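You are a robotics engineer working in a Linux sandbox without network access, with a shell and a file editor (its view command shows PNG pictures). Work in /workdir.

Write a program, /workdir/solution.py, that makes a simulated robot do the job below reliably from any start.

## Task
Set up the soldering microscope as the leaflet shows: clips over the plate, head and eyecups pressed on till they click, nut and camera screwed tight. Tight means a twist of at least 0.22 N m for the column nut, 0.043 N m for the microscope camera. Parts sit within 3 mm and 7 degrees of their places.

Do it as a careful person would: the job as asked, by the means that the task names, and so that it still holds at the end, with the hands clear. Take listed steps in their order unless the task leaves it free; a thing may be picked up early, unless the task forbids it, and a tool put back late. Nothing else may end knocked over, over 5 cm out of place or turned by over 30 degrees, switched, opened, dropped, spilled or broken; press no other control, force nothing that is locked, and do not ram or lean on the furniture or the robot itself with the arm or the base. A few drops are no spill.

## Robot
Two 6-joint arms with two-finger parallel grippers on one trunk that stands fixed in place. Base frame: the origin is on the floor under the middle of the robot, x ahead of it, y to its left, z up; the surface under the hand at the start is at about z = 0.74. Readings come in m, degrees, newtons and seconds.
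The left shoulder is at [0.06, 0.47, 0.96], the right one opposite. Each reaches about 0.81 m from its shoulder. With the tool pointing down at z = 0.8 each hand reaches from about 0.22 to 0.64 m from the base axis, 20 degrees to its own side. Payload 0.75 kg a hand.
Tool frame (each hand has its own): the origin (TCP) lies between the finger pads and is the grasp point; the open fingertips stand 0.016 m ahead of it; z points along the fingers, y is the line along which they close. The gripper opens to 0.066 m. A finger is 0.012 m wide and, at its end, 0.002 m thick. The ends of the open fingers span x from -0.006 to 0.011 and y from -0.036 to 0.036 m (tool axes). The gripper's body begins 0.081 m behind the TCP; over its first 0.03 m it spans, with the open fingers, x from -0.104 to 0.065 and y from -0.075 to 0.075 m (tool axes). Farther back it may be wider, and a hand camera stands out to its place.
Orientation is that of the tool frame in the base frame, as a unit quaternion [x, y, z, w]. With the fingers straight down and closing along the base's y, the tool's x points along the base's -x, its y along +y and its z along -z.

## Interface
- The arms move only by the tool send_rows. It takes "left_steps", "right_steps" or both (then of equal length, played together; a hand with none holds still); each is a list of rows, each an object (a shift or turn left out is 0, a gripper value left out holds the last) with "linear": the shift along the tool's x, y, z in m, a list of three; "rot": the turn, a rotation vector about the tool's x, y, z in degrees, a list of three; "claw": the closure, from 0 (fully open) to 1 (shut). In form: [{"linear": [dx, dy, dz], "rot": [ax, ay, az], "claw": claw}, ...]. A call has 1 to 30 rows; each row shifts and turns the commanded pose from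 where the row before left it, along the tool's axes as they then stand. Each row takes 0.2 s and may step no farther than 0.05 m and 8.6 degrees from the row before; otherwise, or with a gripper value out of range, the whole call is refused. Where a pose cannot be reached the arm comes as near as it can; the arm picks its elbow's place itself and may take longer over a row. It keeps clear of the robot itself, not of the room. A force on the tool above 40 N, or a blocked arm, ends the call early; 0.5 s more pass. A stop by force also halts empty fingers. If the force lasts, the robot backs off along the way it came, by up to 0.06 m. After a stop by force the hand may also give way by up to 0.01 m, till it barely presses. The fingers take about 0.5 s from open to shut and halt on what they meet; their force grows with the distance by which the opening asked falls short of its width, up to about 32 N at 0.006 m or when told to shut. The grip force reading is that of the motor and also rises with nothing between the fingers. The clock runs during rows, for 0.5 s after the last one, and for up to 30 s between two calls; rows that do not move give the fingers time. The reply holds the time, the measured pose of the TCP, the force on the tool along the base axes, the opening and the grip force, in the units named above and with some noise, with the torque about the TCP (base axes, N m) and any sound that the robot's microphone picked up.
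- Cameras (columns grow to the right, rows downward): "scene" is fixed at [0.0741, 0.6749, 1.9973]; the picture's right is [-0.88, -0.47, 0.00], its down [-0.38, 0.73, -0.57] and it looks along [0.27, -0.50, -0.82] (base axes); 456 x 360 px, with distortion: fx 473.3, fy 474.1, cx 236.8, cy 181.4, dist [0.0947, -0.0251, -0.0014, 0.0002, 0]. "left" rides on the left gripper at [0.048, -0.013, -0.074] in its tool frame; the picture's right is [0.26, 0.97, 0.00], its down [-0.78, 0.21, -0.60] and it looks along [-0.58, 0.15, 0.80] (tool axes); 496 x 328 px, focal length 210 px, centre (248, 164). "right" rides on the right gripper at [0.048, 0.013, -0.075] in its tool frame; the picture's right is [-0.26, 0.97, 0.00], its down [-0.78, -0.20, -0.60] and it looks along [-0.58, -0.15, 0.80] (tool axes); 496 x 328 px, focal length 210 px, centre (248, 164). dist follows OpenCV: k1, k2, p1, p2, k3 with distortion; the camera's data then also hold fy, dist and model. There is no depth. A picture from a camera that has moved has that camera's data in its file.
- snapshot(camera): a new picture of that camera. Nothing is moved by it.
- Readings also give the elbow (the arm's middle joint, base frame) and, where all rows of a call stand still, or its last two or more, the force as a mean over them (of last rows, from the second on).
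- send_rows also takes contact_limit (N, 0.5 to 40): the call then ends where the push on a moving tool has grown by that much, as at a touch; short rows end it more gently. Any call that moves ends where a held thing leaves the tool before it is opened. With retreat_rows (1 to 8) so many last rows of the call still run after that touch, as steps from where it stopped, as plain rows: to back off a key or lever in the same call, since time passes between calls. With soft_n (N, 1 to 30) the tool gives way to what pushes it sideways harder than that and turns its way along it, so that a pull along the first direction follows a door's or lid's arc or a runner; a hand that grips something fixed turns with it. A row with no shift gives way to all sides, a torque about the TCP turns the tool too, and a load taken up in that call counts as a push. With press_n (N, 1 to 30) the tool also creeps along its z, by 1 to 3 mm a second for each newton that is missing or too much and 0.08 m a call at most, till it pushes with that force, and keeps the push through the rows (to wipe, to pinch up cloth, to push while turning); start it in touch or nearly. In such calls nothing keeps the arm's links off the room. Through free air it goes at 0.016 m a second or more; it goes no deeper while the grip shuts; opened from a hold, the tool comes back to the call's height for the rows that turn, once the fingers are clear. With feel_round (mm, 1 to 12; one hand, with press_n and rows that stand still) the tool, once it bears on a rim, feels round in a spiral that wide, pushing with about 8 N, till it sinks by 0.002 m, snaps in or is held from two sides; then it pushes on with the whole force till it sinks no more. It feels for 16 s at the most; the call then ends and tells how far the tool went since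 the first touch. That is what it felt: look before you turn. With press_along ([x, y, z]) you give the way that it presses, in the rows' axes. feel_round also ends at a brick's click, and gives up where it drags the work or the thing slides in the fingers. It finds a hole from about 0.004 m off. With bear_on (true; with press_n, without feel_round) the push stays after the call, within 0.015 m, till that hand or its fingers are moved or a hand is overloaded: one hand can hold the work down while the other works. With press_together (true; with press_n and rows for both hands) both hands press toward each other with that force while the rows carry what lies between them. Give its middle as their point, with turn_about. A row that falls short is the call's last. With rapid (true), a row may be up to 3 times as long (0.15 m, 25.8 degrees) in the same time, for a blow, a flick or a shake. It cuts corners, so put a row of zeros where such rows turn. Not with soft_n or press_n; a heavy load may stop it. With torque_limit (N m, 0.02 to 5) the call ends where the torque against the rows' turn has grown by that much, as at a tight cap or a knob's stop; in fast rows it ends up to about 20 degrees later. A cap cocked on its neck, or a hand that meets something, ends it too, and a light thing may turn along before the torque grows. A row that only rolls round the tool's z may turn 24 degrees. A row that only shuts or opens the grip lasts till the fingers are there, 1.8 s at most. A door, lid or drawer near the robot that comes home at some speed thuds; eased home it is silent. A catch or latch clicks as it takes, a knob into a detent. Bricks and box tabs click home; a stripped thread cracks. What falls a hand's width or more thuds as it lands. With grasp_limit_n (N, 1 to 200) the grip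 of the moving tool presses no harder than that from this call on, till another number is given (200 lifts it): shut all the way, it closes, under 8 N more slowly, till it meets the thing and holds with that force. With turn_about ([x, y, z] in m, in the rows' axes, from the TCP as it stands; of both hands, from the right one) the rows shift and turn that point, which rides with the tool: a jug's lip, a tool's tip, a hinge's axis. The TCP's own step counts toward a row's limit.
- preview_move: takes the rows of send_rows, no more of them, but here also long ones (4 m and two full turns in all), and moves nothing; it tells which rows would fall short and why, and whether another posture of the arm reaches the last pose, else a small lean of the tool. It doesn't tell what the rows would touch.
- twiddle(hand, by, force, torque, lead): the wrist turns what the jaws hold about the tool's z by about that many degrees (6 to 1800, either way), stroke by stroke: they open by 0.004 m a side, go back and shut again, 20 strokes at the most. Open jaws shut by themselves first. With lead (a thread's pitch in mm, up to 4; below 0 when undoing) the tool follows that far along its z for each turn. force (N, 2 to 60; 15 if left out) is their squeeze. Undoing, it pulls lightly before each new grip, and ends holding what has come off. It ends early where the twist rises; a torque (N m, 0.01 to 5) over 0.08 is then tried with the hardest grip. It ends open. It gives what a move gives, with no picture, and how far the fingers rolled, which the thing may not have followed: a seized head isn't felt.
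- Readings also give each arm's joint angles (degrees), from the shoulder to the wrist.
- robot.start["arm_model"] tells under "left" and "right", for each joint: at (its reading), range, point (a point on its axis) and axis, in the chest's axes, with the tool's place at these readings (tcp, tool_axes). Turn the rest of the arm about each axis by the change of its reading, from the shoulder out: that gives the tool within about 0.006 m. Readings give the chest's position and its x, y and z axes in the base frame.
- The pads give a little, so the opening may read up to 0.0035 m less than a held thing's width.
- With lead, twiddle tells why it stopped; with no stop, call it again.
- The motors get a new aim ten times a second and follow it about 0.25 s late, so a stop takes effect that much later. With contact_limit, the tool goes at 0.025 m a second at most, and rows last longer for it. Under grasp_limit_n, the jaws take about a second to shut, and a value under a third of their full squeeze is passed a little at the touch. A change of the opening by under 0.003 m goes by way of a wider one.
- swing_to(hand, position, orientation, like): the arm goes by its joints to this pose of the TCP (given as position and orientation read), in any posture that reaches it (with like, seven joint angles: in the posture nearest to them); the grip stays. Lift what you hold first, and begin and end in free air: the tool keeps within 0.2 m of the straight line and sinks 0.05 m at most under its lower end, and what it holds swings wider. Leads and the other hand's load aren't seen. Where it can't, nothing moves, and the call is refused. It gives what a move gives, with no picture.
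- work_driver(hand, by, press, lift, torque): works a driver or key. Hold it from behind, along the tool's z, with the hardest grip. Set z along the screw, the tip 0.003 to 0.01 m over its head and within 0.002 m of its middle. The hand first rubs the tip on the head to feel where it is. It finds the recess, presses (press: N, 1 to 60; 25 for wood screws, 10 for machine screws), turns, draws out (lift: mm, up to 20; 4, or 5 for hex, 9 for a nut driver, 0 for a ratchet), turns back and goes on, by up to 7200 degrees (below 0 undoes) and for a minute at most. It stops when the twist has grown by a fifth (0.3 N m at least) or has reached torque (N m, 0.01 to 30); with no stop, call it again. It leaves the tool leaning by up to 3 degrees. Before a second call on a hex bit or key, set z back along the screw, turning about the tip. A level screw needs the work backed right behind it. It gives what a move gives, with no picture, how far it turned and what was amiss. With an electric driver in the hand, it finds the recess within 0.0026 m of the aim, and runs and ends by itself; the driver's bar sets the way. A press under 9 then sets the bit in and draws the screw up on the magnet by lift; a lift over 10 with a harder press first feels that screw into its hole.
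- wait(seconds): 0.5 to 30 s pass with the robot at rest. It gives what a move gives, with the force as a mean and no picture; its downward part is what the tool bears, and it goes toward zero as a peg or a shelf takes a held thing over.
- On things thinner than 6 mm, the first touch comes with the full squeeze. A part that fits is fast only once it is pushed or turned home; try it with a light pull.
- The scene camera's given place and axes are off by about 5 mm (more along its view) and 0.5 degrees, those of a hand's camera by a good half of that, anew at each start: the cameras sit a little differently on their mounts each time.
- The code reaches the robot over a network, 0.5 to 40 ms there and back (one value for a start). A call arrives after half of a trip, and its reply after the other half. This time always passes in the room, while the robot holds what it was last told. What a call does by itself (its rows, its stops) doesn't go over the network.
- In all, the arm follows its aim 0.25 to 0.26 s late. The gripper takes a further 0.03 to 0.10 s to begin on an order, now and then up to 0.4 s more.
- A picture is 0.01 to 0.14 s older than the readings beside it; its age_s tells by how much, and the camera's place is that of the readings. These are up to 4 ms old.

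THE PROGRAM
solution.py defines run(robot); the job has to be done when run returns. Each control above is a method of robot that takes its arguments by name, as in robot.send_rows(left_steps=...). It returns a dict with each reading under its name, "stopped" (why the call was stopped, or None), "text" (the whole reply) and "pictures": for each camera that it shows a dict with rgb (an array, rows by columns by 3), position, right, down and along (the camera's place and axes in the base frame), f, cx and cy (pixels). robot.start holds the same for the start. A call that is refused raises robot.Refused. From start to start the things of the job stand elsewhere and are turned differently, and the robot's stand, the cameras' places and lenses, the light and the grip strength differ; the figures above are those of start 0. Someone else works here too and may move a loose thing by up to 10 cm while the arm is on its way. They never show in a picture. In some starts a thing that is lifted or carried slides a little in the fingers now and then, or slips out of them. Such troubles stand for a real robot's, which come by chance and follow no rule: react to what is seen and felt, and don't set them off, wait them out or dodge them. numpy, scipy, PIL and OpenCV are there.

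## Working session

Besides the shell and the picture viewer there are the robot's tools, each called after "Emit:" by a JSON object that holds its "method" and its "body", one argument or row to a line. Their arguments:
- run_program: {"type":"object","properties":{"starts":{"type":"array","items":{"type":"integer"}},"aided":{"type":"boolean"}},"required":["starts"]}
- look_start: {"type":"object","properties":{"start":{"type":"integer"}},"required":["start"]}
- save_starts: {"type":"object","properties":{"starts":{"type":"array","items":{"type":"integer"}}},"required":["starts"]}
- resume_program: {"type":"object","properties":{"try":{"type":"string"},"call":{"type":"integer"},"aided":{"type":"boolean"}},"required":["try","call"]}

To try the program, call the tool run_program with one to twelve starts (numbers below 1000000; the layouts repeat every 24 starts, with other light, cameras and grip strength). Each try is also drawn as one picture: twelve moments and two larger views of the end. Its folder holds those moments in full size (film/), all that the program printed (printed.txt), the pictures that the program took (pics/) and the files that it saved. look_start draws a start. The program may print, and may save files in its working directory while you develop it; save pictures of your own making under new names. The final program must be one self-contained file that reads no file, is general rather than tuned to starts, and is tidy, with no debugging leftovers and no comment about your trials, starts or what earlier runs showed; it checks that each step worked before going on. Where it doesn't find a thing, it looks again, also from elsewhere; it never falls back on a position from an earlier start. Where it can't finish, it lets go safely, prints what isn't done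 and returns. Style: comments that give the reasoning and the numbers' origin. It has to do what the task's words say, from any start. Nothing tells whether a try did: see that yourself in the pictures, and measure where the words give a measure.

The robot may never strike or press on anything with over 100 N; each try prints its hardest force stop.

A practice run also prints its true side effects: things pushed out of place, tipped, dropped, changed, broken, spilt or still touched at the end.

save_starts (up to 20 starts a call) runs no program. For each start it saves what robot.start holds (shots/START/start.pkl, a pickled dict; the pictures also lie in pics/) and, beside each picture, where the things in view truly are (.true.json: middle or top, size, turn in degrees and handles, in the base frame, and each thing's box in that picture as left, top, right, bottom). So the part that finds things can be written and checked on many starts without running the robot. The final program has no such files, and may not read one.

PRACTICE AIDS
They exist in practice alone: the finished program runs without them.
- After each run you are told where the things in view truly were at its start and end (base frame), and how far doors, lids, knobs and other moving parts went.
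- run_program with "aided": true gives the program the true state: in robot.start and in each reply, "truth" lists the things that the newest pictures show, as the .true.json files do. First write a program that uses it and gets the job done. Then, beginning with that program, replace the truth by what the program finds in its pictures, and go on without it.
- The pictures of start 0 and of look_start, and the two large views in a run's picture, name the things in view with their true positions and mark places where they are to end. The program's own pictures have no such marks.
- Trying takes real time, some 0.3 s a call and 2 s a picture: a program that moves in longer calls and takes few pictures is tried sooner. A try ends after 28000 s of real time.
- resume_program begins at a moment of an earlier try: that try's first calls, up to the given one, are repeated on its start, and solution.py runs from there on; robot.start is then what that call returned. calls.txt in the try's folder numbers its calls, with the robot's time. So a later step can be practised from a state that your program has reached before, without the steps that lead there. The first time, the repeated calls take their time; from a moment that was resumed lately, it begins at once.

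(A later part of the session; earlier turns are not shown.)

```bash
cd /workdir; cat src/l_screw.py src/m_job.py
```

```text
# ---------------------------------------------------------------- screwing

SLIP_LEVER = 25 * MM            # fingers slip round a knob of this size at a twist of at least this times their force


class Stroke:
    """The longest clockwise sweep that an arm can make about a part's axis. The arms seldom reach the
    top of the microscope with an upright hand, so the hand leans and goes round on a cone."""

    def __init__(self, arm, part):
        self.arm, self.part, self.merit = arm, part, 0
        self.opening = min(2 * np.linalg.norm(part.skin[:, :2], axis=1).max() + 12 * MM, arm.WIDEST)
        angles = np.arange(360, -360, -5)
        for grasp in part.grasps:
            if abs(grasp.lean) > 45 or grasp.rank:
                continue
            tools = self.frame @ turns(EZ, angles[:72]) @ grasp.T
            q = arm.angles(np.array([tools, tools @ at(z=-45), shift(z=-part.short) @ tools]))
            good = arm.room(q).min(0) > 7
            good[good] = arm.gaps(q[2, good], self.opening, skip=[part, part.parent]) > 4 * MM
            good, q = np.tile(good, 2), np.tile(q[0], (2, 1))
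            first = 0
            for k in range(1, len(angles)):
                if not (good[k - 1] and good[k]) or np.abs(q[k] - q[k - 1]).max() > 20 * DEG:
                    first = k
                # A square is turned by whole quarters, with 10 degrees to spare.
                length = min(angles[first] - angles[k], 200)
                length = length * (length >= 40) if part.round else max(length - 10, 0) // 90 * 90
                if length / (1 + abs(grasp.lean) / 25) > self.merit:
                    self.merit, self.grasp = length / (1 + abs(grasp.lean) / 25), grasp
                    self.first, self.last = angles[k] + length + 10 * (not part.round), angles[k] + 5 * (not part.round)

    @property
    def frame(self):
        return pose(self.part.seat[:3, :3], self.part.T[:3, 3])

    @property
    def start(self):
        """Where the fingers take hold; on a square that is at two flats."""
        return self.first - (0 if self.part.round else (self.first - self.part.offset()[3]) % 90)

    def tool(self, angle):
        return self.frame @ turn(EZ, angle) @ self.grasp.T

    def sweep(self, start, end, free):
        angles = np.linspace(start, end, int(abs(end - start) / 8) + 2)[1:]
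        path = self.arm.angles(np.array([shift(z=(not free) * -MM) @ self.tool(angle) for angle in angles]))
        if np.isnan(path).any():
            raise NoWay(f"the {self.arm.side} arm does not reach round the {self.part.name}")
        self.arm.play(path, free=free)

    def once(self):
        """The grip is the torque wrench: set to slip at twice the twist asked for. Slipping, the fingers climb
        the part's corners, which shows in their opening. Returns whether they did."""
        arm, part = self.arm, self.part
        arm.grip(0, newtons=2 * part.tight / SLIP_LEVER)
        if arm.opening < part.width - 7 * MM:
            raise Trouble(f"the fingers missed the {part.name}")
        marks = np.linspace(self.start, self.last, int((self.start - self.last - 1) / 31) + 2)
        narrowest, slipped = arm.opening, False
        for start, end in zip(marks, marks[1:]):
            self.sweep(start, end, False)
            slipped |= arm.opening > narrowest + (1.5 if part.round else 4) * MM
            narrowest = min(narrowest, arm.opening)
            if not part.round:
                if slipped:
                    break
                part.T = part.T @ turn(EZ, end - start)
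        arm.grip(self.opening)
        locate(arm, part)
        return slipped, end

    def work(self):
        """Turns the part until it is down and has twice refused to follow."""
        arm, part, refusals = self.arm, self.part, 0
        close_in(arm, part, lambda: self.tool(self.start), self.opening)
        # The nut has seven turns to go and the camera five; a few more are granted.
        for _ in range(int(11 * 360 / (self.first - self.last))):
            slipped, end = self.once()
            refusals += slipped
            if refusals == 2:
                break
            self.sweep(end, self.start, True)
            if np.linalg.norm(arm.tool()[:3, 3] - self.tool(self.start)[:3, 3]) > 2 * MM:
                arm.line(self.tool(self.start), 3 * MM)
        withdraw(arm)
        if refusals < 2 or part.offset()[1] > 2.8 * MM:
            raise Trouble(f"the {part.name} does not come tight")


def steadied_stroke(scene, part):
    """For a part whose base would spin along: the arm that holds that base from the side, its pose in the base's
    axes, and the other arm's stroke."""
    base, plans = part.parent, []
    holds = (base.spins @ np.array([Grasp(0, (0, 33, 8), 0, lean).T for lean in (-90, -75, 75, 90)])[:, None]).reshape(-1, 4, 4)
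    for holder, turner in itertools.permutations(scene.arms):
        costs = Site(scene, base, base.T, run=0).rate(holder, base.T @ holds)
        for k in np.argsort(costs)[:4]:
            if costs[k] < np.inf:
                scene.hands = [Thing(HAND, base.T @ holds[k])]
                stroke = Stroke(turner, part)
                plans += [(costs[k] + 200 / stroke.merit, holder, holds[k], stroke)] if stroke.merit else []
                scene.hands = []
    if not plans:
        raise NoWay(f"the hands cannot hold the {base.name} and turn the {part.name}")
    return min(plans, key=lambda plan: plan[0])[1:]


def screw_home(scene, part):
    if part.parent is scene.stand:
        stroke = max((Stroke(arm, part) for arm in scene.arms), key=lambda stroke: stroke.merit)
        if not stroke.merit:
            raise NoWay(f"no hand can turn the {part.name}")
        scene.use(stroke.arm)
        stroke.work()
    else:
        holder, hold, stroke = steadied_stroke(scene, part)
        close_in(scene.use(holder), part.parent, lambda: part.parent.T @ hold)
        close_on(holder, part.parent)
        scene.hands = [Thing(HAND, holder.tool())]
        stroke.work()
        stroke.arm.park()
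        scene.hands = []
        withdraw(holder)
        part.parent.settle()
    part.settle()
    part.done = True


# ---------------------------------------------------------------- the job

class Job:
    def __init__(self, robot):
        self.robot, self.rng = robot, np.random.default_rng(0)
        self.scene = scene = Scene(np.round(robot.start["chest position"], 2))
        scene.arms = [Arm(robot, side, scene) for side in ("left", "right")]
        self.kit = kit(scene.stand)

    def survey(self):
        scene = self.scene
        find_board(View(self.robot.start["pictures"]["scene"]), scene)
        scene.use(None)
        find_board(View(self.robot.snapshot(camera="scene")["pictures"]["scene"]), scene)
        find_parts(self.kit, first_survey(scene, self.rng), scene, self.rng, 4)

    def seek(self, part):
        """Looks for a part round the place where it was last seen, then over the whole bench."""
        scene, spots = self.scene, bench_spots(self.scene)
        near = spots[np.linalg.norm((spots - part.middle)[:, :2], axis=1) < 0.14]
        for arm in scene.arms:
            if arm.opening < arm.WIDEST - 3 * MM:
                arm.grip(arm.WIDEST)
        for places, count, rounds in ((near, 5, 2), (spots, 16, 4)):
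            if len(places):
                views = tour(scene, plan_survey(scene.arms, scene, places, [], count, (0.2, 0.32), self.rng))
                if find_parts([part], views, scene, self.rng, rounds):
                    return
        raise Trouble(f"the {part.name} is nowhere to be seen")

    def put(self, arm, site, final):
        """Takes the held part to its seat or to a rest, lets go and checks where it stays."""
        part, placing = arm.held, Placing(arm, site, final)
        placing.approach()
        if final and part.short and not part.tight:
            placing.click()
        else:
            if placing.entry > 3 * MM or final:
                placing.enter()
            placing.lower()
        withdraw(arm)
        if not final:
            locate(arm, part)
        elif is_seated(arm, part):
            part.done = not part.tight
        else:
            raise Trouble(f"the {part.name} is not in its place")

    def set_down(self, arm):
        """Frees a hand: its part goes back to where it lay, or to the nearest rest that this hold allows."""
        part = arm.held
        sites = [Site(self.scene, part, arm.source, run=36 * MM)] + rests(self.scene, part, self.rng)
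        costs = [site.rate(arm, site.T @ site.variants @ inv(arm.hold), 0).min() + 10 * np.linalg.norm(site.T[:3, 3] - part.middle)
                 for site in sites]
        self.put(arm, sites[np.argmin(costs + self.rng.random(len(sites)))], False)

    def step(self, part, shunned):
        """Does the next thing that a part needs, whatever state it is in."""
        scene = self.scene
        holding = [arm for arm in scene.arms if arm.held is part]
        if holding:
            # After a mishap the same hold gets one more try.
            arm, holding[0].retried = holding[0], holding[0].retried + 1
            return self.put(arm, seat_of(scene, part), True) if arm.retried == 1 else self.set_down(arm)
        if part.mounted:
            return screw_home(scene, part)
        if part not in scene.parts:
            self.seek(part)
        self.choose_among_twins(part)
        move = next_move(scene, part, self.rng, shunned)
        shunned.append((move.arm, move.grasp))
        part.T = part.T @ move.taken
        take(scene.use(move.arm), part, move.grasp)
        self.put(move.arm, move.target, move.final)
        shunned.clear()

    def choose_among_twins(self, part):
        """Of two equal parts, the one that is much easier to bring to this seat takes it."""
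        scene = self.scene
        for twin in scene.parts:
            if twin.shape is part.shape and twin is not part and not twin.mounted:
                own, other = (Move(lying_at(scene, one), Site(scene, one, part.seat, part.seat[:3, 2], part.entry + 22 * MM), scene.arms).cost
                              + Move(lying_at(scene, two), Site(scene, two, twin.seat, twin.seat[:3, 2], part.entry + 22 * MM), scene.arms).cost
                              for one, two in ((part, twin), (twin, part)))
                if other < own - 1:
                    part.T, twin.T = twin.T, part.T

    def recover(self):
        """Brings both hands into free air, and finds out whether they still hold what they did."""
        scene = self.scene
        for arm in sorted(scene.arms, key=lambda arm: arm.opening < 35 * MM):
            if arm.held is not None:
                arm.call(self.robot.wait, seconds=1)
                try:
                    check_hold(arm, {}, 2)
                    lift_clear(arm)
                except Lost:
                    arm.grip(arm.WIDEST / 2)
            elif arm.engaged is not None:
                withdraw(arm)
                if scene.hands:
                    arm.park()
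                scene.hands = []

    def complete(self, part):
        """Each mishap is followed by a fresh start from what is seen, up to a dozen steps for a part."""
        shunned, trouble = [], None
        for _ in range(12):
            try:
                if trouble:
                    self.recover()
                trouble = None
                self.step(part, shunned)
            except Trouble as mishap:
                trouble = mishap
                print(f"Trying again: {trouble}.")
            if part.done:
                return
        raise trouble or Trouble(f"the {part.name} cannot be brought to its place")

    def leave(self):
        """Lets go of everything where it can stay, and takes the hands clear."""
        for _ in range(4):
            try:
                self.recover()
                for arm in self.scene.arms:
                    if arm.held is not None:
                        self.set_down(arm)
                return self.scene.use(None)
            except Trouble as trouble:
                print(f"While leaving: {trouble}.")


def run(robot):
    job = Job(robot)
    try:
        job.survey()
        for part in job.kit:
            job.complete(part)
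    except Trouble as trouble:
        print(f"Giving up: {trouble}.")
    job.leave()
    left = [part.name for part in job.kit if not part.done]
    print("Not done: " + ", ".join(left) + "." if left else "The microscope is set up.")
```

```bash
cd /workdir; cat src/a_geom.py src/b_kin.py src/d_shapes.py src/da_kit.py
```

```text
import functools
import itertools
import time

import cv2
import numpy as np
from scipy.ndimage import map_coordinates
from scipy.sparse.csgraph import dijkstra
from scipy.spatial.transform import Rotation

MM = 0.001
DEG = np.pi / 180
EX, EY, EZ = np.eye(3)


# ---------------------------------------------------------------- rigid motions

def unit(v):
    v = np.asarray(v, float)
    return v / (np.linalg.norm(v, axis=-1, keepdims=True) + 1e-12)


def rot(vec):
    """Rotation matrix of a rotation vector in radians."""
    return cv2.Rodrigues(np.asarray(vec, float).reshape(3, 1))[0]


def rotvec(R):
    return Rotation.from_matrix(R).as_rotvec()


def pose(R=None, p=(0, 0, 0)):
    T = np.eye(4)
    if R is not None:
        T[:3, :3] = R
    T[:3, 3] = p
    return T


def shift(x=0.0, y=0.0, z=0.0):
    return pose(None, (x, y, z))


def turn(axis, degrees):
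    return pose(rot(np.asarray(axis, float) * degrees * DEG))


def inv(T):
    return pose(T[:3, :3].T, -T[:3, :3].T @ T[:3, 3])


def apply(T, points):
    return np.asarray(points) @ T[:3, :3].T + T[:3, 3]


def moved(T, by):
    """T carried along a vector of the outer frame."""
    return pose(T[:3, :3], T[:3, 3] + by)


def twist(T, step):
    """T shifted by step[:3] and turned about its own origin by step[3:], both in outer axes."""
    return pose(rot(step[3:]) @ T[:3, :3], T[:3, 3] + step[:3])


def difference(A, B):
    """The step for which twist(B, step) is A."""
    return np.r_[A[:3, 3] - B[:3, 3], rotvec(A[:3, :3] @ B[:3, :3].T)]


def angle_between(a, b):
    return np.degrees(np.arccos(np.clip(np.dot(unit(a), unit(b)), -1, 1)))


def wrap(degrees, period=360.0):
    return (degrees + period / 2) % period - period / 2


def align(a, b):
    """The least rotation that takes direction a to direction b."""
    a, b = unit(a), unit(b)
    axis = np.cross(a, b)
    if np.linalg.norm(axis) < 1e-9:
        axis = np.cross(a, EX if abs(a[0]) < 0.9 else EY)
    return rot(unit(axis) * np.arccos(np.clip(a @ b, -1, 1)))


def heading(v):
    return np.degrees(np.arctan2(v[1], v[0]))



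def poses(R, p):
    """Many poses from rotations (..., 3, 3) and places (..., 3)."""
    T = np.zeros(np.broadcast_shapes(np.shape(R)[:-2], np.shape(p)[:-1]) + (4, 4))
    T[..., :3, :3], T[..., :3, 3], T[..., 3, 3] = R, p, 1
    return T


def turns(axis, degrees):
    return poses(Rotation.from_rotvec(np.outer(degrees, axis), degrees=True).as_matrix(), np.zeros(3))


def carry(T, points):
    """Points (p, 3) under each of many poses (n, 4, 4): (n, p, 3)."""
    return points @ T[:, :3, :3].transpose(0, 2, 1) + T[:, None, :3, 3]


def grid(*lines):
    return np.array(list(itertools.product(*lines)), float)

# ---------------------------------------------------------------- the arms' geometry

class Chain:
    """One arm as six turning joints. Angles are radians about +z, +y, +y, +z, +y, +z of the
    arm stretched upward, in which posture the tool's axes are those of the base."""

    AXES = np.array([EZ, EY, EY, EZ, EY, EZ])
    MOVING = [0, 1, 3, 4, 5, 6]                 # the readings' third joint is a dummy

    def __init__(self, model, chest):
        points = np.array(model["point"], float)[self.MOVING]
        axes = unit(np.array(model["axis"], float)[self.MOVING])
        at = np.array(model["at"], float)[self.MOVING] * DEG
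        undo, self.points, self.signs = np.eye(4), np.zeros((6, 3)), np.zeros(6)
        for j in range(6):
            self.points[j] = apply(undo, points[j]) + chest
            self.signs[j] = np.sign(undo[:3, :3] @ axes[j] @ self.AXES[j])
            R = rot(-axes[j] * at[j])
            undo = undo @ pose(R, points[j] - R @ points[j])
        self.tcp = apply(undo, model["tcp"]) + chest
        self.shoulder = self.points[1].copy()
        self.points[:, 1] = self.tcp[1] = self.shoulder[1]
        self.points[3:, 0] = self.tcp[0] = self.points[2, 0]
        self.limits = np.sort(np.array(model["range"], float)[self.MOVING] * DEG * self.signs[:, None])
        upper = self.points[2] - self.shoulder
        self.upper, self.crank = np.linalg.norm(upper), np.arctan2(upper[0], upper[2])
        self.fore = self.points[4, 2] - self.points[2, 2]
        self.hand = self.tcp[2] - self.points[4, 2]

    def frames(self, q):
        """For angles (..., 6): the tool's pose, and each joint's point and axis."""
        R, p = np.eye(3), np.zeros(3)
        points, axes = np.zeros(q.shape + (3,)), np.zeros(q.shape + (3,))
        for j, axis in enumerate(self.AXES):
            points[..., j, :], axes[..., j, :] = R @ self.points[j] + p, R @ axis
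            K, angle = np.cross(np.eye(3), axis), q[..., j, None, None]
            R = R @ (np.eye(3) + np.sin(angle) * K + (1 - np.cos(angle)) * (K @ K))
            p = points[..., j, :] - R @ self.points[j]
        return poses(R, R @ self.tcp + p), points, axes

    def forward(self, q):
        return self.frames(q)[0]

    def jacobian(self, q, point=None):
        """Shift of a point that rides with the tool (else the TCP), and the tool's turn, per radian of each joint."""
        T, points, axes = self.frames(q)
        point = T[..., :3, 3] if point is None else point
        return np.concatenate([np.cross(axes, point[..., None, :] - points), axes], -1).swapaxes(-1, -2)

    def weight(self, q):
        """Gravity's torque on each joint, for link masses (kg) typical of an arm of this size."""
        T, points, axes = self.frames(q)
        shoulder, elbow, wrist = (points[..., j, :] for j in (1, 2, 4))
        links = [(0.8, (shoulder + elbow) / 2, 1), (0.75, elbow + 0.6 * (wrist - elbow), 3),
                 (0.8, (T @ [-0.02, 0, -0.125, 1])[..., :3], 5)]
        return sum((np.cross(centre[..., None, :] - points, -9.81 * mass * EZ) * axes).sum(-1) * (np.arange(6) <= last)
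                   for mass, centre, last in links)

    def solve_all(self, T):
        """Elbow-up angles for poses (..., 4, 4), for both wrist postures: (..., 2, 6), NaN out of reach."""
        w = T[..., :3, 3] - self.hand * T[..., :3, 2] - self.shoulder
        waist, out, far = np.arctan2(w[..., 1], w[..., 0]), np.hypot(w[..., 0], w[..., 1]), np.linalg.norm(w, axis=-1)
        with np.errstate(invalid="ignore"):
            bend = np.arccos((far ** 2 - self.upper ** 2 - self.fore ** 2) / (2 * self.upper * self.fore))
        lift = np.arctan2(out, w[..., 2]) - np.arctan2(self.fore * np.sin(bend), self.upper + self.fore * np.cos(bend))
        c, s, cp, sp = np.cos(waist), np.sin(waist), np.cos(lift + bend), np.sin(lift + bend)
        fore = np.stack([np.stack([c * cp, s * cp, -sp], -1), np.stack([-s, c, 0 * c], -1),
                         np.stack([c * sp, s * sp, cp], -1)], -2)
        M = fore @ T[..., :3, :3]
        pitch = np.arccos(np.clip(M[..., 2, 2], -1, 1))
        return np.stack([np.stack([waist, lift - self.crank, bend + self.crank,
                                   np.arctan2(k * M[..., 1, 2], k * M[..., 0, 2]), k * pitch,
                                   np.arctan2(k * M[..., 2, 1], -k * M[..., 2, 0])], -1) for k in (1, -1)], -2)

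    def solve(self, T, near):
        """The angles for one pose that lie nearest to the given ones, or None."""
        both = self.solve_all(T)
        if np.isnan(both).any():
            return None
        return both[np.abs(both - near).sum(1).argmin()]

    def room(self, q):
        """Degrees left to the nearest joint stop; a stretched elbow counts as one."""
        gap = np.minimum(q - self.limits[:, 0], self.limits[:, 1] - q).min(-1)
        return np.nan_to_num(np.degrees(np.minimum(gap, q[..., 2] - self.crank - 8 * DEG)), nan=-99)



# The kit, in mm, as measured in close pictures. Each part stands as it will when mounted, x away
# from the robot, its origin on its axis at its lowest point; the stand and the board share theirs.
TABLE = Shape(block(400, 600, -40, -8, TABLE_BLUE, at(205)))
BOARD = Shape(prism([(0, 0, 0, -8, BROWN), (145, 380, 0, -8, BROWN), (145, 380, 0, 0, GREY), (0, 0, 0, 0, GREY)]))
HOLDERS = Shape(*[tube(12, 15.5, 0, 11.2, BLACK, at(-105, y)) for y in (-150, -215, -280)],
                tube(18.1, 21.4, 0, 13.2, BLACK, at(90, -160)),
                *[tube(2.8, 6.4, 0, 11.5, BLACK, at(-70, y)) for y in (255, 305)])
STAND = Shape(block(110, 80, 0, 12.7, WHITE, corner=12, bevel=2), block(104.1, 74.1, 10, 19.8, WHITE),
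              tube(30.4, 34, 18, 22.2, BLACK, at(-40)),
              *[rod(2.7, 18, 19.85, HOLE, at(-15, y), sides=16) for y in (50, -50)],
              block(20.8, 20.8, 18, 33.8, WHITE, at(65), corner=3, bevel=0.8),
              block(10.9, 10.9, 30, 170, STEEL, at(65), corner=1, bevel=1.5),
              rod(3.8, 165, 184.5, STEEL, at(65), sides=20))
LEAFLET = Shape(block(1, 210, 0, 297, WHITE, turn(EY, 30)))
PLATE = Shape(lathe([(0, 0, BLUE), (28.8, 0, BLUE), (30, 1.2, BLUE), (30, 9.4, BLUE), (29.4, 10, BLUE), (0, 10, BLUE)]))
CLIP = Shape(lathe([(0, 0, STEEL), (1.5, 0, STEEL), (2.4, 1.2, STEEL), (2.4, 22, STEEL), (0, 22, STEEL)], sides=20),
             rod(6.5, 18.8, 32, STEEL, bevel=1, sides=24), block(21, 3.4, 19.4, 20.2, STEEL, at(21)))
SPACER = Shape(sleeve(11.5, 17, 75, BLACK, 3, 0.5, 1.5))
ARM = Shape(sleeve(11.3, 22.3, 50, WHITE, 3, 0.8, 1.2), block(17.1, 18.9, 0, 43.3, WHITE, at(-38.3), 3, 1.5),
            *[rod(16.4, 19.4, 34.7, BLACK, at(-38, 0, 23.7) @ turn(EX, a), bevel=1) for a in (90, -90)],
            block(12, 16, 0, 13.35, WHITE, at(-66)), tube(24.2, 33.1, 0, 13.4, WHITE, at(-105), 1.5),
            *[block(4.2, 2.5, 10, 29.3, WHITE, at(-67.6, y)) for y in (7.3, -7.3)])
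COLLAR = Shape(sleeve(11.6, 17.1, 12.2, RED, 3.6, 0.8, 1.5))
NUT = Shape(tube(4.2, 18.7, 0, 16.7, BLACK))
LIGHT = Shape(tube(17.9, 23.6, 0, 20, BLACK), tube(17.9, 29.4, 20, 28.8, YELLOW, lead=1.5))
ZOOM = Shape(rod(17, 0, 35, BLACK), rod(28.2, 34.2, 80.4, WHITE, bevel=1), rod(28.5, 51.6, 69.6, BLACK),
             lathe([(0, 78, STEEL), (17.4, 78, STEEL), (17.4, 88.6, STEEL), (16.4, 89.6, STEEL), (12.9, 89.6, GLASS),
                    (0, 89.6, GLASS)]),
             block(8, 3.7, 34.5, 43.2, BLACK, at(32.6)))
EYE_TUBES = [at(-31.8, y, 65.1) @ turn(EY, -30) for y in (31, -31)]          # their mouths
HEAD = Shape(tube(17.8, 26.6, 0, 12, BLACK), block(25.9, 47, 11, 36.4, WHITE, corner=8.3, bevel=1.5),
             tube(12, 14.8, 33, 58.4, STEEL, at(11), 1.4),
             *[solid for T in EYE_TUBES
               for solid in (tube(12, 14.8, -20.8, 0, BLACK, T, 1.2), rod(14.8, -42, -20.8, WHITE, T))])
SHANK = lathe([(0, 0, STEEL), (10.6, 0, STEEL), (11.6, 1, STEEL), (11.6, 22, STEEL), (0, 22, STEEL)])
EYEPIECE = Shape(SHANK, rod(14.9, 21, 42.9, BLACK, bevel=0.7), rod(12.2, 40, 50, BLACK, bevel=1))
CUP = Shape(lathe([(12.6, 0, GREEN), (15.8, 0, GREEN), (17.8, 15, GREEN), (14.1, 15.7, GREEN), (12.6, 15.7, GREEN),
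                   (12.6, 0, GREEN)]))
ADAPTER = Shape(SHANK, rod(14.9, 21, 50.4, NAVY, bevel=0.7),
                lathe([(0, 48, STEEL), (12.1, 48, STEEL), (12.1, 55.6, STEEL), (11.4, 56.3, STEEL), (7.9, 56.3, GLASS),
                       (0, 56.3, GLASS)]))
CAMERA = Shape(tube(12.7, 15.9, 0, 9.7, STEEL), block(19.6, 19.6, 8.8, 41.8, RED, corner=2.9, bevel=0.8))

# The robot's own cross beam with the arms' feet and the camera's mast, in the chest's axes.
TRUNK = Shape(block(120, 610, -190, -125, BLACK, at(50)), rod(30, -125, 1000, BLACK, at(-30), sides=8),
              *[rod(75, -125, 40, BLACK, at(60, y), sides=8) for y in (470, -470)])

# A finger's sections in tool axes, mm: z, least and greatest x, inner and outer y beyond half the opening.
FINGER_SECTIONS = np.array([(-76, -24, 24, 6, 27), (-50, -25, 31, 5.5, 27), (-36, -19.5, 21, 4.6, 23),
                            (16.2, -1.6, 8.5, 0, 1.6)])


# A hand that is shut on the camera adapter, as an obstacle to the other.
HAND = Shape(*[block(x, y, low, high, FINGER, at(2)) for x, y, low, high in
               ((8, 20, 5, 17), (12, 26, -10, 5), (20, 37, -36, -10), (29, 42, -76, -36))],
             block(85, 78, -125, -66, FINGER, at(-19)), rod(40, -260, -120, FINGER))


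def finger_corners(sections, opening, grown=0.0):
    """Both fingers' corners in mm: (finger, section, corner, 3)."""
    z, x0, x1, y0, y1 = (sections + np.array([0, -1, 1, -1, 1]) * grown).T
    one = np.stack([np.c_[x, y + opening / MM / 2, z] for x, y in ((x1, y1), (x0, y1), (x0, y0), (x1, y0))], 1)
    return np.array([one, one[:, ::-1] * [1, -1, 1]])


def finger_shape(opening):
    """What the fingers hide from the hand's camera, with a small allowance."""
    solids = []
    for rings in finger_corners(FINGER_SECTIONS, opening, 0.7):
        caps = rings[[0, -1]].mean(1, keepdims=True).repeat(4, 1) + [0, 0, 0.7]
        solids.append(Solid(np.concatenate([caps[:1], rings, caps[1:]]), [FINGER] * (len(rings) + 1)))
    return Shape(*solids)


@functools.lru_cache(maxsize=200)
def hand_balls(opening):
    """The gripper as balls (x, y, z, radius) in tool axes, in m."""
    heights = [16.2, 13, 9, 4, -2, -9, -17, -26, -36, -44, -52, -64]
    sections = np.array([[np.interp(z, FINGER_SECTIONS[:, 0], column) for column in FINGER_SECTIONS.T] for z in heights])
    corners = finger_corners(sections, opening)
    fingers = np.concatenate([corners, (corners[:, :, [0, 2]] + corners[:, :, [1, 3]]) / 2], 2).reshape(-1, 3)
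    bracket = apply(turn(EY, 25), grid((-14, 0, 14), (-17, 0, 17), (-6, 6))) + [-89, 0, -111]
    groups = [(fingers, 0), (grid((-17, 0, 17), np.linspace(-66, 66, 9), [-86]), 12),
              (grid([55], (-13, 13), [-80]), 13), (bracket, 10), (grid((-55, -35), [0], [-115]), 20),
              (grid([-8], [0], (-125, -150, -175, -200)), 34)]
    return np.vstack([np.c_[points, np.full(len(points), radius)] for points, radius in groups]) * MM


# ---------------------------------------------------------------- the leaflet's steps

def about(height, axis, degrees):
    return at(z=height) @ turn(axis, degrees) @ at(z=-height)


ANY_SIDE, SQUARE = range(0, 360, 15), (0, 90, 180, 270)
PAD_MIDDLE, FINGERTIP = 3, 16.2                 # the pads' middle along the tool's x and their end along its z, mm
LEANS = np.r_[-165:-60:15, -60:61:10, 75:181:15, -45, 45]


class Part(Thing):
    """A loose part and how it is mounted. Lengths are given in mm.

    key:     the colour by which it is looked for
    mass:    in kg, from the arm's sag under it
    seat:    the thing that takes it, and its pose there
    entry:   how far above that pose it first meets its seat
    width:   what the fingers close on
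    grips:   points (x, z) to pinch it at, each with the fingertips' reach past that point; the best first
    sides:   the directions in which the fingers can lean
    spins:   turns about its axis that change nothing; `flip`: a turn over that changes nothing
    twins:   poses that a picture may confuse with the true one
    short:   how far above its place it stops until it is pressed or screwed home
    tight:   the twist in N m that it is to be screwed to; with none, one that stops short has to click
    """

    def __init__(self, name, shape, key, mass, seat, entry, width, grips, sides=(0,), spins=(0,), flip=None, twins=(),
                 short=0.0, tight=None):
        super().__init__(shape, np.eye(4), name)
        self.key, (self.parent, self.on_parent), self.entry, self.width = key, seat, entry * MM, width * MM
        self.mass, self.spins, self.flip, self.twins = mass, turns(EZ, spins), flip, np.array(twins)
        self.short, self.tight, self.round = short * MM, tight, len(spins) > 4
        self.skin, self.done = shape.surface(80)[0], False
        self.grasps = self.admitted([Grasp(rank, grip, side, lean)
                                     for rank, grip in enumerate(grips) for side in sides for lean in LEANS])

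    @property
    def seat(self):
        return self.parent.T @ self.on_parent

    @property
    def mounted(self):
        return self.base is not None

    def offset(self):
        """How far it is from its seat: aside and up in m, tilted and turned in degrees."""
        D = inv(self.seat) @ self.T
        if self.flip is not None and D[2, 2] < 0:
            D = D @ self.flip
        turned = 0 if self.round else wrap(heading(D[:, 0]), 360 / len(self.spins))
        return np.hypot(*D[:2, 3]), D[2, 3], angle_between(D[:3, 2], EZ), turned

    def settle(self, height=0.0):
        """A seat fixes place and tilt better than a picture does; only the turn about the axis is kept as seen."""
        turned = 0 if self.shape is ZOOM else heading((inv(self.seat) @ self.T)[:, 0])      # a key holds the zoom body
        self.T = self.seat @ shift(z=height) @ turn(EZ, turned)
        self.fasten(self.parent)

    def admitted(self, grasps):
        """Those grasps in which the fingers, shut or open, meet the part with their pads alone."""
        skin = self.shape.surface(500)[0]
        x, y, z = np.moveaxis(carry(np.linalg.inv([grasp.T for grasp in grasps]), skin) / MM, -1, 0)
        left, right, inner, outer = (np.interp(z, FINGER_SECTIONS[:, 0], column) for column in FINGER_SECTIONS.T[1:])
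        beyond = np.abs(y) - self.width / MM / 2
        swept = (z < FINGERTIP + 1) & (x > left - 0.5) & (x < right + 0.5) & (beyond > inner + 0.6) & (beyond < outer + 8)
        return [grasp for grasp, bad in zip(grasps, swept.any(1) | (z < -70).any(1)) if not bad]


class Grasp:
    """The tool's pose in a part's axes. The fingers close across the part's axis and lean from it."""

    def __init__(self, rank, grip, side, lean):
        x, z, reach = grip
        self.rank, self.lean, self.pinch = rank, lean, np.array([x, 0, z]) * MM
        self.T = at(x, 0, z) @ turn(EZ, side) @ turn(EY, 180 - lean) @ at(-PAD_MIDDLE, 0, reach - FINGERTIP)
        self.cost = 0.7 * rank + min(abs(lean) / 25, 2 + abs(lean) / 90)


def kit(stand):
    """The parts in the leaflet's order."""
    def column(height):
        return stand, at(65, 0, height)

    def clip(y):
        leaf = turn(EZ, heading((-25, -y)))     # from its hole toward the plate's middle
        return Part("stage clip", CLIP, STEEL, 0.01, (stand, at(-15, y, 10.4) @ leaf), 9.4, 13, [(0, 27, 2.5)], ANY_SIDE,
                    twins=[about(19.8, EX, 180)])

    def eyepiece(mouth):
        return Part("eyepiece", EYEPIECE, BLACK, 0.06, (head, mouth @ at(z=-21)), 21, 29.8, [(0, 33, 6), (0, 35, 4)],
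                    spins=ANY_SIDE, twins=[about(32, EX, 180)])

    def cup(under):
        return Part("eyecup", CUP, GREEN, 0.01, (under, at(z=42.9)), 7.1, 35.4, [(0, 9, 4), (0, 10.5, 3)],
                    spins=ANY_SIDE, twins=[about(7.8, EX, 180)], short=2.5)

    plate = Part("stage plate", PLATE, BLUE, 0.03, (stand, at(-40, 0, 19.8)), 2.4, 60, [(0, 7, 2.5), (0, 7.5, 1.5)],
                 spins=ANY_SIDE, flip=about(5, EX, 180))
    spacer = Part("long spacer", SPACER, BLACK, 0.05, column(33.8), 136.2, 34, [(0, 62, 8), (0, 50, 8), (0, 37, 8)],
                  spins=SQUARE, flip=about(37.5, EX, 180))
    arm = Part("focus arm", ARM, BLACK, 0.2, column(108.8), 61.2, 44.6, [(-10, 40, 8), (-5, 38, 8), (0, 30, 8)], (0, 180))
    collar = Part("red collar", COLLAR, RED, 0.01, column(158.8), 11.2, 34.2, [(0, 7, 3), (0, 8.5, 2)],
                  spins=SQUARE, flip=about(6.1, EX, 180))
    nut = Part("column nut", NUT, BLACK, 0.02, column(170.8), 13.7, 37.4, [(0, 10.5, 3.5), (0, 12, 2.5)],
               spins=ANY_SIDE, flip=about(8.35, EX, 180), short=8, tight=0.22)
    light = Part("ring light", LIGHT, YELLOW, 0.04, (arm, at(-105, 0, -6.1)), 19.5, 58.8, [(0, 25, 2.5), (0, 26, 1.5)], spins=ANY_SIDE)
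    zoom = Part("zoom body", ZOOM, BLACK, 0.2, (arm, at(-105, 0, -10.8)), 33.7, 57, [(0, 57, 6), (0, 66, 8)], ANY_SIDE,
                twins=turns(EZ, range(6, 360, 6)))
    head = Part("microscope head", HEAD, BLACK, 0.15, (zoom, at(z=81.6)), 8.4, 29.6, [(11, 50, 8), (11, 53, 5)], ANY_SIDE,
                short=5)
    eyepieces = [eyepiece(mouth) for mouth in EYE_TUBES]
    adapter = Part("camera adapter", ADAPTER, NAVY, 0.05, (head, at(11, 0, 37.4)), 21, 29.8, [(0, 38, 8), (0, 41, 4)],
                   spins=ANY_SIDE, twins=[about(35.7, EX, 180)])
    camera = Part("microscope camera", CAMERA, RED, 0.08, (adapter, at(z=50.4)), 5.9, 39.2, [(0, 27, 8)], spins=SQUARE,
                  twins=[about(25.3, *way) for way in ((EX, 90), (EX, -90), (EY, 90), (EY, -90), (EX, 180))], short=3.5, tight=0.043)
    return [plate, clip(50), clip(-50), spacer, arm, collar, nut, light, zoom, head,
            *eyepieces, *map(cup, eyepieces), adapter, camera]
```

```bash
cd /workdir; cat src/f_scene.py src/g_arm.py
```

```text
# ---------------------------------------------------------------- what stands where

TABLE_Z, BOARD_THICKNESS = 0.74, 8 * MM


class Trouble(Exception):
    """A step went wrong; the text says how."""


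class NoWay(Trouble):
    """An arm cannot get somewhere; nothing has moved."""


class Scene:
    """Everything known on the table, and how near the arms come to it."""

    def __init__(self, chest):
        self.trunk = Thing(TRUNK, pose(None, chest), "trunk")
        self.table, self.board, self.holders, self.stand = self.fixed = [
            Thing(shape, np.eye(4), name)
            for shape, name in ((TABLE, "table"), (BOARD, "board"), (HOLDERS, "holders"), (STAND, "stand"))]
        self.marks = self.fixed[1:]
        self.leaflet = None
        self.parts, self.arms, self.hands = [], [], []      # `hands`: one that holds the work for the other

    def set_board(self, T):
        for thing in self.fixed:
            thing.T = T.copy()

    @property
    def things(self):
        return self.fixed + [self.trunk] + [t for t in [self.leaflet] + self.parts + self.hands if t is not None]

    def use(self, arm):
        """One arm works at a time; the other waits beyond its reach."""
        for other in self.arms:
            if other is not arm:
                other.park()
        return arm

    def ground(self, points):
        """The height of the table, the board or the stand's foot under each point."""
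        x, y, _ = np.abs(apply(inv(self.board.T), points)).T
        return TABLE_Z + np.select([(x < 0.11) & (y < 0.08), (x < 0.145) & (y < 0.38)], [28 * MM, BOARD_THICKNESS], 0)

    def clearance(self, points, radii, skip=(), leeway=0.0, horizon=30 * MM):
        """For sets of balls (sets, balls, 3): each set's least distance from all things but those skipped.
        `leeway` is added to a ball's distance from the table and the board; none counts as more than `horizon`."""
        flat = points.reshape(-1, 3)
        radii, leeway = (np.broadcast_to(values, points.shape[:2]).ravel() for values in (radii, leeway))
        gap, lowest = np.full(len(flat), horizon), flat[:, 2] - radii - horizon
        if self.table not in skip:              # other furniture adjoins the table at the same height
            gap = np.minimum(gap, flat[:, 2] - radii - TABLE_Z + leeway)
        for thing in self.things[1:]:
            if thing in skip:
                continue
            low, high = thing.bounds()
            near = np.flatnonzero(lowest < high[2])
            reach = radii[near] + horizon
            for axis in (1, 0):
                within = (flat[near, axis] > low[axis] - reach) & (flat[near, axis] < high[axis] + reach)
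                near, reach = near[within], reach[within]
            if len(near):
                distance = thing.shape.distance(apply(inv(thing.T), flat[near])) - radii[near]
                gap[near] = np.minimum(gap[near], distance + leeway[near] * (thing is self.board))
        return gap.reshape(points.shape[:2]).min(1, initial=horizon)


# ---------------------------------------------------------------- knowing where a hand truly is

class Calibration:
    """What lies between the motors' readings and the true poses of tool and camera: the place of
    the arm's foot, an offset in each joint and the camera's seat on the gripper."""

    def __init__(self, chain, mount):
        self.chain, self.given = chain, mount
        self.samples = []
        # The stated errors of joints (some degrees) and mount (some mm); the foot's allowance
        # also takes up the scene camera's error in placing the board.
        self.prior = np.zeros((18, 18))
        self.prior[:6, :6] = information(np.eye(4), 12, 0.8)
        self.prior[6:12, 6:12] = np.eye(6) / (2 * DEG) ** 2
        self.prior[12:, 12:] = information(mount, (3, 3, 6), 0.3)
        self.spread = np.linalg.inv(self.prior)
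        self.set(np.zeros(18))

    def set(self, values):
        foot = pose(None, self.chain.shoulder)
        self.values, self.offsets = values, values[6:12]
        self.base, self.mount = twist(foot, values[:6]) @ inv(foot), twist(self.given, values[12:])

    def tool(self, q):
        return self.base @ self.chain.forward(q + self.offsets)

    def slopes(self, q):
        """How the camera's pose changes with each of the 18 values."""
        T = self.tool(q)
        eye, J = (T @ self.mount)[:3, 3], np.zeros((6, 18))
        J[:, :6] = np.eye(6)
        J[:3, 3:6] = np.cross(eye - self.chain.shoulder, np.eye(3))
        J[:, 6:12] = np.kron(np.eye(2), self.base[:3, :3]) @ self.chain.jacobian(q + self.offsets, apply(inv(self.base), eye))
        J[:, 12:] = np.kron(np.eye(2), T[:3, :3])
        return J

    def doubt(self, q):
        """Covariance of the camera's pose as the readings give it."""
        J = self.slopes(q)
        return J @ self.spread @ J.T + UNMODELLED

    def learn(self, views):
        """Takes in views whose cameras were fitted to the scene. Those that disagree with the rest count little."""
        self.samples = [v for v in self.samples if v not in views] + list(views)
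        for _ in range(4):
            held, pull = self.prior.copy(), -self.prior @ self.values
            for view in self.samples:
                J, miss = self.slopes(view.q), difference(view.T, self.tool(view.q) @ self.mount)
                weight = np.linalg.inv(view.covariance + UNMODELLED)
                if len(self.samples) > 3:
                    weight /= 1 + miss @ weight @ miss / 20
                held, pull = held + J.T @ weight @ J, pull + J.T @ weight @ miss
            self.spread = np.linalg.inv(held)
            self.set(self.values + self.spread @ pull)


UNMODELLED = np.diag([0.4 * MM] * 3 + [0.1 * DEG] * 3) ** 2      # the scatter that the 18 values leave


# ---------------------------------------------------------------- moving a soft arm

STIFFNESS = np.array([43, 265, 227, 10, 37, 10.0])      # N m per radian of each joint's servo


class Slack:
    """A joint comes to rest short of its command: by its sag under the arm's weight and a load, and by friction
    against the way it last went. A Kalman filter for each joint follows sag, friction and a rest,
    beginning with the values that slow sweeps of the joints give."""

    SCATTER = np.array([0.1, 0.13, 0.18, 0.14, 0.19, 0.18]) * DEG       # what no model foretells of one move

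    def __init__(self):
        self.state = np.array([[0, 0.157, 0.157, 0, 0, 0], [0.17, 0.78, 0.3, 0.2, 0.2, 0.18], [0] * 6]).T * DEG
        self.spread = np.array([np.diag([0.01, 0.04 + 0.1 * half / DEG, 0.05]) ** 2 * DEG ** 2 for half in self.state[:, 1]])

    def terms(self, weight, load, way):
        loaded = np.where(np.arange(6) == 1, 0.55 + 0.07 * np.abs(weight + load), 1)       # the shoulder rubs more under load
        return np.stack([weight, -way * loaded, np.ones_like(way)], -1)

    def lag(self, weight, load, way):
        return (self.terms(weight, load, way) * self.state).sum(-1) + load / STIFFNESS

    def forget(self, amount):
        """In another posture, or with another load, the rest is another."""
        self.spread += np.diag([0, 0.015, 0.06]) ** 2 * DEG ** 2 * amount

    def reset(self):
        self.state[:, 2] = self.spread[:, 2] = self.spread[:, :, 2] = 0
        self.spread[:, 2, 2] = (0.06 * DEG) ** 2

    def learn(self, weight, load, way, lag):
        h = self.terms(weight, load, way)
        surprise = np.clip(lag - self.lag(weight, load, way), -0.7 * DEG, 0.7 * DEG) * np.abs(way)
        # A surprise far beyond the scatter means that the command has shifted, as it may with a fixed thing in the fingers.
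        self.spread[:, 2, 2] += np.maximum(surprise ** 2 - (2 * self.SCATTER) ** 2, 0) / 2
        pull = np.einsum("jab,jb->ja", self.spread, h)
        gain = pull / ((pull * h).sum(1) + self.SCATTER ** 2)[:, None] * np.abs(way)[:, None]
        self.state += gain * surprise[:, None]
        self.spread -= gain[:, :, None] * pull[:, None, :]


class Arm:
    WIDEST = 66 * MM

    def __init__(self, robot, side, scene):
        self.robot, self.side, self.scene = robot, side, scene
        self.chain = Chain(robot.start["arm_model"][side], scene.trunk.T[:3, 3])
        self.held = self.hold = self.pinch = None       # a part, its pose in the tool's axes and its point between the pads
        self.source, self.retried = None, 0     # where that part lay, and how often placing it went wrong
        self.engaged = None                     # the part that the fingers are round
        self.snaps = 0                          # how many catches were heard to take
        self.strength = 7.8                     # N m that the shoulder lifts surely; friction stalls it from 8 on
        self.read(robot.start)
        self.cal = Calibration(self.chain, inv(self.chain.forward(self.q)) @ View(robot.start["pictures"][side]).T)
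        self.slack = Slack()
        self.command = self.resting()           # the joint angles last asked for
        self.local = np.eye(4)                  # what the latest picture adds to the calibration
        outward = np.sign(self.chain.shoulder[1])
        self.parking = np.array([25 * outward, -25, 100, 0, 90, 0]) * DEG

    # -------- readings

    def read(self, reply):
        self.reply = reply
        self.snaps += any(sound in reply.get("heard", "") for sound in ("snap", "click"))
        T = pose(Rotation.from_quat(reply[self.side + "_orientation"]).as_matrix(), reply[self.side + "_position"])
        coarse = np.array(reply[self.side + "_joint angles"])[Chain.MOVING] * DEG * self.chain.signs
        # The pose is read more finely than the joints, and agrees with them except near a singular posture.
        fine = self.chain.solve(T, coarse)
        self.q = fine if fine is not None and np.abs(fine - coarse).max() < 1.5 * DEG else coarse
        self.opening = reply[self.side + "_gripper_width"]
        if self.held is not None:
            self.held.T = self.tool() @ self.hold

    def tool(self, q=None):
        return self.local @ self.cal.tool(self.q if q is None else q)

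    def angles(self, T):
        """Joint readings at which the tool is truly at these poses, the wrist bent the usual way."""
        return self.chain.solve_all(inv(self.local @ self.cal.base) @ T)[..., 0, :] - self.cal.offsets

    def room(self, q):
        """Degrees left to a joint's stop or to a straight wrist, at which its rolls would race."""
        return np.minimum(self.chain.room(q), np.nan_to_num(np.degrees(q[..., 4]) - 8, nan=-99))

    def look(self):
        view = View(self.robot.snapshot(camera=self.side)["pictures"][self.side])
        view.arm, view.q = self, self.q.copy()
        view.near = [Thing(finger_shape(self.opening), inv(self.cal.mount), "fingers")]
        self.expect(view)
        return view

    def expect(self, view):
        """Puts a view's camera where the readings have it."""
        view.T = self.cal.tool(view.q) @ self.cal.mount
        view.prior, view.info = view.T.copy(), np.linalg.inv(self.cal.doubt(view.q))

    # -------- commands

    def call(self, method, **arguments):
        try:
            reply = method(**arguments)
        except self.robot.Refused as refusal:
            raise NoWay(f"the {self.side} arm refused a move: {refusal}")
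        self.read(reply)
        if reply["stopped"]:
            self.command = self.q               # a stop sets the command to the measured pose
            self.slack.reset()
            raise Trouble(f"the {self.side} arm was stopped: {reply['stopped']}")

    def torque(self, q, force, point):
        """What a force at a point of the held part puts on each joint."""
        point = (self.chain.forward(q) @ self.hold @ np.r_[point, 1])[..., :3]
        return force @ self.chain.jacobian(q, point)[..., :3, :]

    def weights(self, q):
        """The joints' torques from the arm's own weight and from that of the held part."""
        load = 0 * q if self.held is None else self.torque(q, -9.81 * self.held.mass * EZ, self.held.shape.middle)
        return self.chain.weight(q), load

    def spare(self, q, part):
        """N m that the shoulder has left for rising with a part in the hand. Its sag shows the arm to weigh 0.73 of the typical."""
        reach = np.linalg.norm((self.chain.forward(q)[..., :3, 3] - self.chain.shoulder)[..., :2], axis=-1)
        return self.strength - 0.73 * self.chain.weight(q)[..., 1] - (0 if part is None else 9.81 * part.mass * reach)

    def resting(self):
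        """The command under which the arm stays as it is and presses on nothing."""
        return self.q - self.slack.lag(*self.weights(self.q), np.zeros(6))

    def anchor(self):
        """Rows are steps from the last command; this makes that command known. For free air only."""
        self.slack.reset()
        command = self.resting()
        T = self.chain.forward(command)
        self.call(self.robot.swing_to, hand=self.side, position=T[:3, 3].tolist(),
                  orientation=Rotation.from_matrix(T[:3, :3]).as_quat().tolist(), like=list(self.reply[self.side + "_joint angles"]))
        self.command = command

    def rows_to(self, commands):
        """The rows that take the command through these joint angles."""
        last, rows = self.command, []
        for command in commands:
            whole = difference(self.chain.forward(command), self.chain.forward(last))
            pieces = int(max(np.linalg.norm(whole[:3]) / 0.046, np.linalg.norm(whole[3:]) / (8.2 * DEG))) + 1
            along = self.chain.forward(np.linspace(last, command, pieces + 1))
            steps = [inv(a) @ b for a, b in zip(along, along[1:])]
            rows += [{"linear": D[:3, 3].tolist(), "rot": (rotvec(D[:3, :3]) / DEG).tolist()} for D in steps]
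            last = command
        self.command = last
        return rows

    def send(self, rows, **limits):
        for first in range(0, len(rows), 30):
            self.call(self.robot.send_rows, **{self.side + "_steps": rows[first:first + 30]}, **limits)

    def play(self, path, push=np.zeros((1, 6)), free=True):
        """Leads the joints along a path of readings, one a row. `push` is a torque (N m, per row and
        joint) that they are to exert on top. A joint with less far to go than its scatter is left in
        the middle of its friction, where it stays put."""
        path = np.atleast_2d(path)
        ways, way, reached = [], np.clip(push[-1] / 0.2, -1, 1), self.q
        for q in path:
            going = np.abs(q - reached) > 0.6 * Slack.SCATTER
            way, reached = np.where(going, np.sign(q - reached), way), np.where(going, q, reached)
            ways.append(way)
        weight, load = self.weights(path)
        self.send(self.rows_to(path - self.slack.lag(weight, load - push, np.array(ways))))
        if free:
            self.slack.learn(*self.weights(self.q), way, self.q - self.command)

    def straight(self, T, step):
        """The joints' path for a straight move of the tool, `step` m a row."""
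        here = self.tool()
        whole = difference(T, here)
        count = int(max(np.linalg.norm(whole[:3]), 0.2 * np.linalg.norm(whole[3:])) / step) + 1
        path = self.angles(np.array([twist(here, whole * k / count) for k in range(1, count + 1)]))
        if np.isnan(path).any() or np.abs(np.diff(np.vstack([self.q, path]), axis=0)).max() > 40 * DEG:
            raise NoWay(f"the {self.side} arm does not reach that far")
        return path

    def line(self, T, step=15 * MM, free=True):
        self.play(self.straight(T, step), free=free)

    def hoist(self, rise):
        """Lifts the held part straight up. Where that is too much for the shoulder, elbow and wrist do it, tilting the part a little."""
        if self.spare(self.q, self.held) > 0:
            return self.line(moved(self.tool(), rise * EZ), 8 * MM)
        path = [self.q]
        while len(path) <= 6 and self.room(path[-1]) > 2:
            J = self.chain.jacobian(path[-1]) * np.outer([1, 1, 1, 0.04, 0.04, 0.04], np.arange(6) != 1)
            path.append(path[-1] + np.linalg.lstsq(J, np.r_[rise / 6 * EZ, 0, 0, 0], rcond=1e-6)[0])
        self.play(path)

    def reach(self, T, step):
        """A straight move that is corrected once if need be. Returns the distance that is left."""
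        for _ in range(2):
            self.line(T, step)
            miss = np.linalg.norm(self.tool()[:3, 3] - T[:3, 3])
            if miss < 1.6 * MM:
                break
        return miss

    def grip(self, opening, newtons=200):
        """Sets the fingers; the joints are eased first, or the jolt would set them sliding."""
        claw = float(np.clip(1 - opening / self.WIDEST, 0, 1))
        self.send(self.rows_to([self.resting()]) + [{"claw": claw}], grasp_limit_n=newtons)

    # -------- keeping clear

    def gaps(self, q, opening, cargo=None, skip=(), tips=0.0):
        """For postures (n, 6): how near the hand, the forearm and points that ride with the tool come to anything.
        The fingertips, whose place is known best, may be granted more, most of all at the ground, which they may touch."""
        T, joints, _ = self.chain.frames(q + self.cal.offsets)
        balls = hand_balls(round(opening, 3))
        if cargo is not None:
            balls = np.vstack([balls, np.c_[cargo, np.zeros(len(cargo))]])
        links = np.concatenate([np.linspace(joints[:, 2], joints[:, 4], 8, axis=1),
                                np.linspace(joints[:, 1], joints[:, 2], 6, axis=1)[:, 3:5]], 1)
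        points = np.concatenate([carry(T, balls[:, :3]), links], 1)
        granted = np.r_[tips * (balls[:, 2] > 0), np.zeros(links.shape[1])]
        radii = np.r_[balls[:, 3], [32 * MM] * links.shape[1]] - granted
        return self.scene.clearance(apply(self.local @ self.cal.base, points), radii, skip, 2 * granted)

    def route(self, goal, margin=16 * MM):
        """A path of readings to the goal: the shortest way over raised postures that keeps clear.
        The margin covers the lag at full speed; a narrow way is gone slowly and does with less."""
        cargo = None if self.held is None else apply(self.hold, self.held.skin)

        def gaps(q):
            return self.gaps(q, self.opening, cargo, [self.held])

        def extent(a, b):
            return np.abs(b - a) @ [0.5, 0.45, 0.35, 0.12, 0.2, 0.08]       # how far the hand's parts go, at most

        nodes = [self.q, goal]
        for q in (self.q, goal):
            T = self.tool(q)
            inward = unit((self.chain.shoulder - T[:3, 3]) * [1, 1, 0])
            nodes += [self.angles(moved(T, up * EZ + back * inward))
                      for up, back in ((.04, 0), (.1, 0), (.2, 0), (.05, .05), (.12, .1), (.25, .15))]
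            nodes += [np.r_[q[0], self.parking[1:3], q[3:]], np.r_[q[0], self.parking[1:]]]
        if self.spare(self.q, self.held) < 0.2:             # folding the hand inward relieves the shoulder
            waist, shoulder, elbow, roll, pitch, spin = self.q
            for raised, folded in grid([6, 14, 30], [25, 50, 75, 100]) * DEG:
                wrist = [roll * 0.5 ** (folded / (25 * DEG)), min(pitch + folded, 120 * DEG), spin]
                nodes += [np.r_[waist, shoulder - back, max(elbow - raised, 23 * DEG) + back, wrist] for back in (0, 25 * DEG)]
        nodes = np.array(nodes[:2] + [q for q in nodes[2:] if self.room(q) > 3])
        own = gaps(nodes)
        length = np.array([[extent(a, b) + 0.03 for b in nodes] for a in nodes])
        legs = {}
        while True:
            total, before = dijkstra(length, indices=0, return_predecessors=True)
            if not np.isfinite(total[1]) and margin > 7 * MM:
                return self.route(goal, 0.63 * margin)
            if not np.isfinite(total[1]):
                raise NoWay(f"the {self.side} arm finds no free way")
            stops = [1]
            while stops[0] != 0:
                stops.insert(0, before[stops[0]])
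            for a, b in zip(stops, stops[1:]):
                if (a, b) not in legs:
                    u = np.linspace(0, 1, int(length[a, b] / 0.015) + 2)
                    q = nodes[a] + u[:, None] * (nodes[b] - nodes[a])
                    need = np.full(len(u), margin)
                    for end, far in ((a, u), (b, 1 - u)):
                        if end < 2:             # next to a tight start or goal less has to do
                            need = np.minimum(need, own[end] - 2 * MM + 6 * margin * far * length[a, b])
                    legs[a, b] = q, gaps(q)
                    stalls = q[-1, 1] < q[0, 1] and self.spare(q, self.held).min() < 0
                    if stalls or (legs[a, b][1] < need).any():
                        length[a, b] = np.inf
                        break
            else:
                return np.vstack([self.paced(*legs[leg]) for leg in zip(stops, stops[1:])])

    def paced(self, q, gaps):
        """Rows along a leg: full speed in the open, slower near things, at both ends and for a laden shoulder that rises."""
        T = self.chain.forward(q)
        steps = np.array([difference(b, a) for a, b in zip(T, T[1:])])
        cost = np.maximum(np.linalg.norm(steps[:, :3], axis=1) / 0.04, np.linalg.norm(steps[:, 3:], axis=1) / (7.5 * DEG))
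        cost = np.maximum(cost, np.abs(np.diff(q, axis=0)).max(1) / (12 * DEG))
        cost = np.maximum(cost, -np.diff(q[:, 1]) / DEG / (1 + 2.2 * np.maximum(self.spare(q[1:], self.held), 0)))
        cost = np.r_[0, np.cumsum(cost * np.clip(28 * MM / np.maximum(gaps[1:], MM), 1, 2.5) + 1e-9)]
        count = int(cost[-1]) + 2
        sizes = np.minimum(1, 0.5 + np.minimum(np.arange(count), np.arange(count)[::-1]))
        marks = np.cumsum(sizes) / sizes.sum() * cost[-1]
        return np.stack([np.interp(marks, cost, column) for column in q.T], 1)

    def travel(self, goal, anchored=True):
        """Goes through free air to a posture, or to the posture for a pose."""
        self.local = np.eye(4)
        goal = self.angles(goal) if goal.ndim == 2 else goal
        if self.room(goal) < 0:
            raise NoWay(f"the {self.side} arm does not reach that far")
        path = self.route(goal)
        if anchored:
            self.anchor()
        self.slack.forget(1)
        try:
            self.play(path, free=False)
        except Trouble:
            self.strength -= 0.2 * (self.spare(self.q, self.held) < 1)          # it may have stalled
            raise
        if np.abs(self.q - goal).max() > 4 * DEG:
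            raise Trouble(f"the {self.side} arm fell short")

    @property
    def parked(self):
        return np.abs(self.q - self.parking).max() < 4 * DEG

    def park(self):
        if not self.parked:
            self.travel(self.parking)
```

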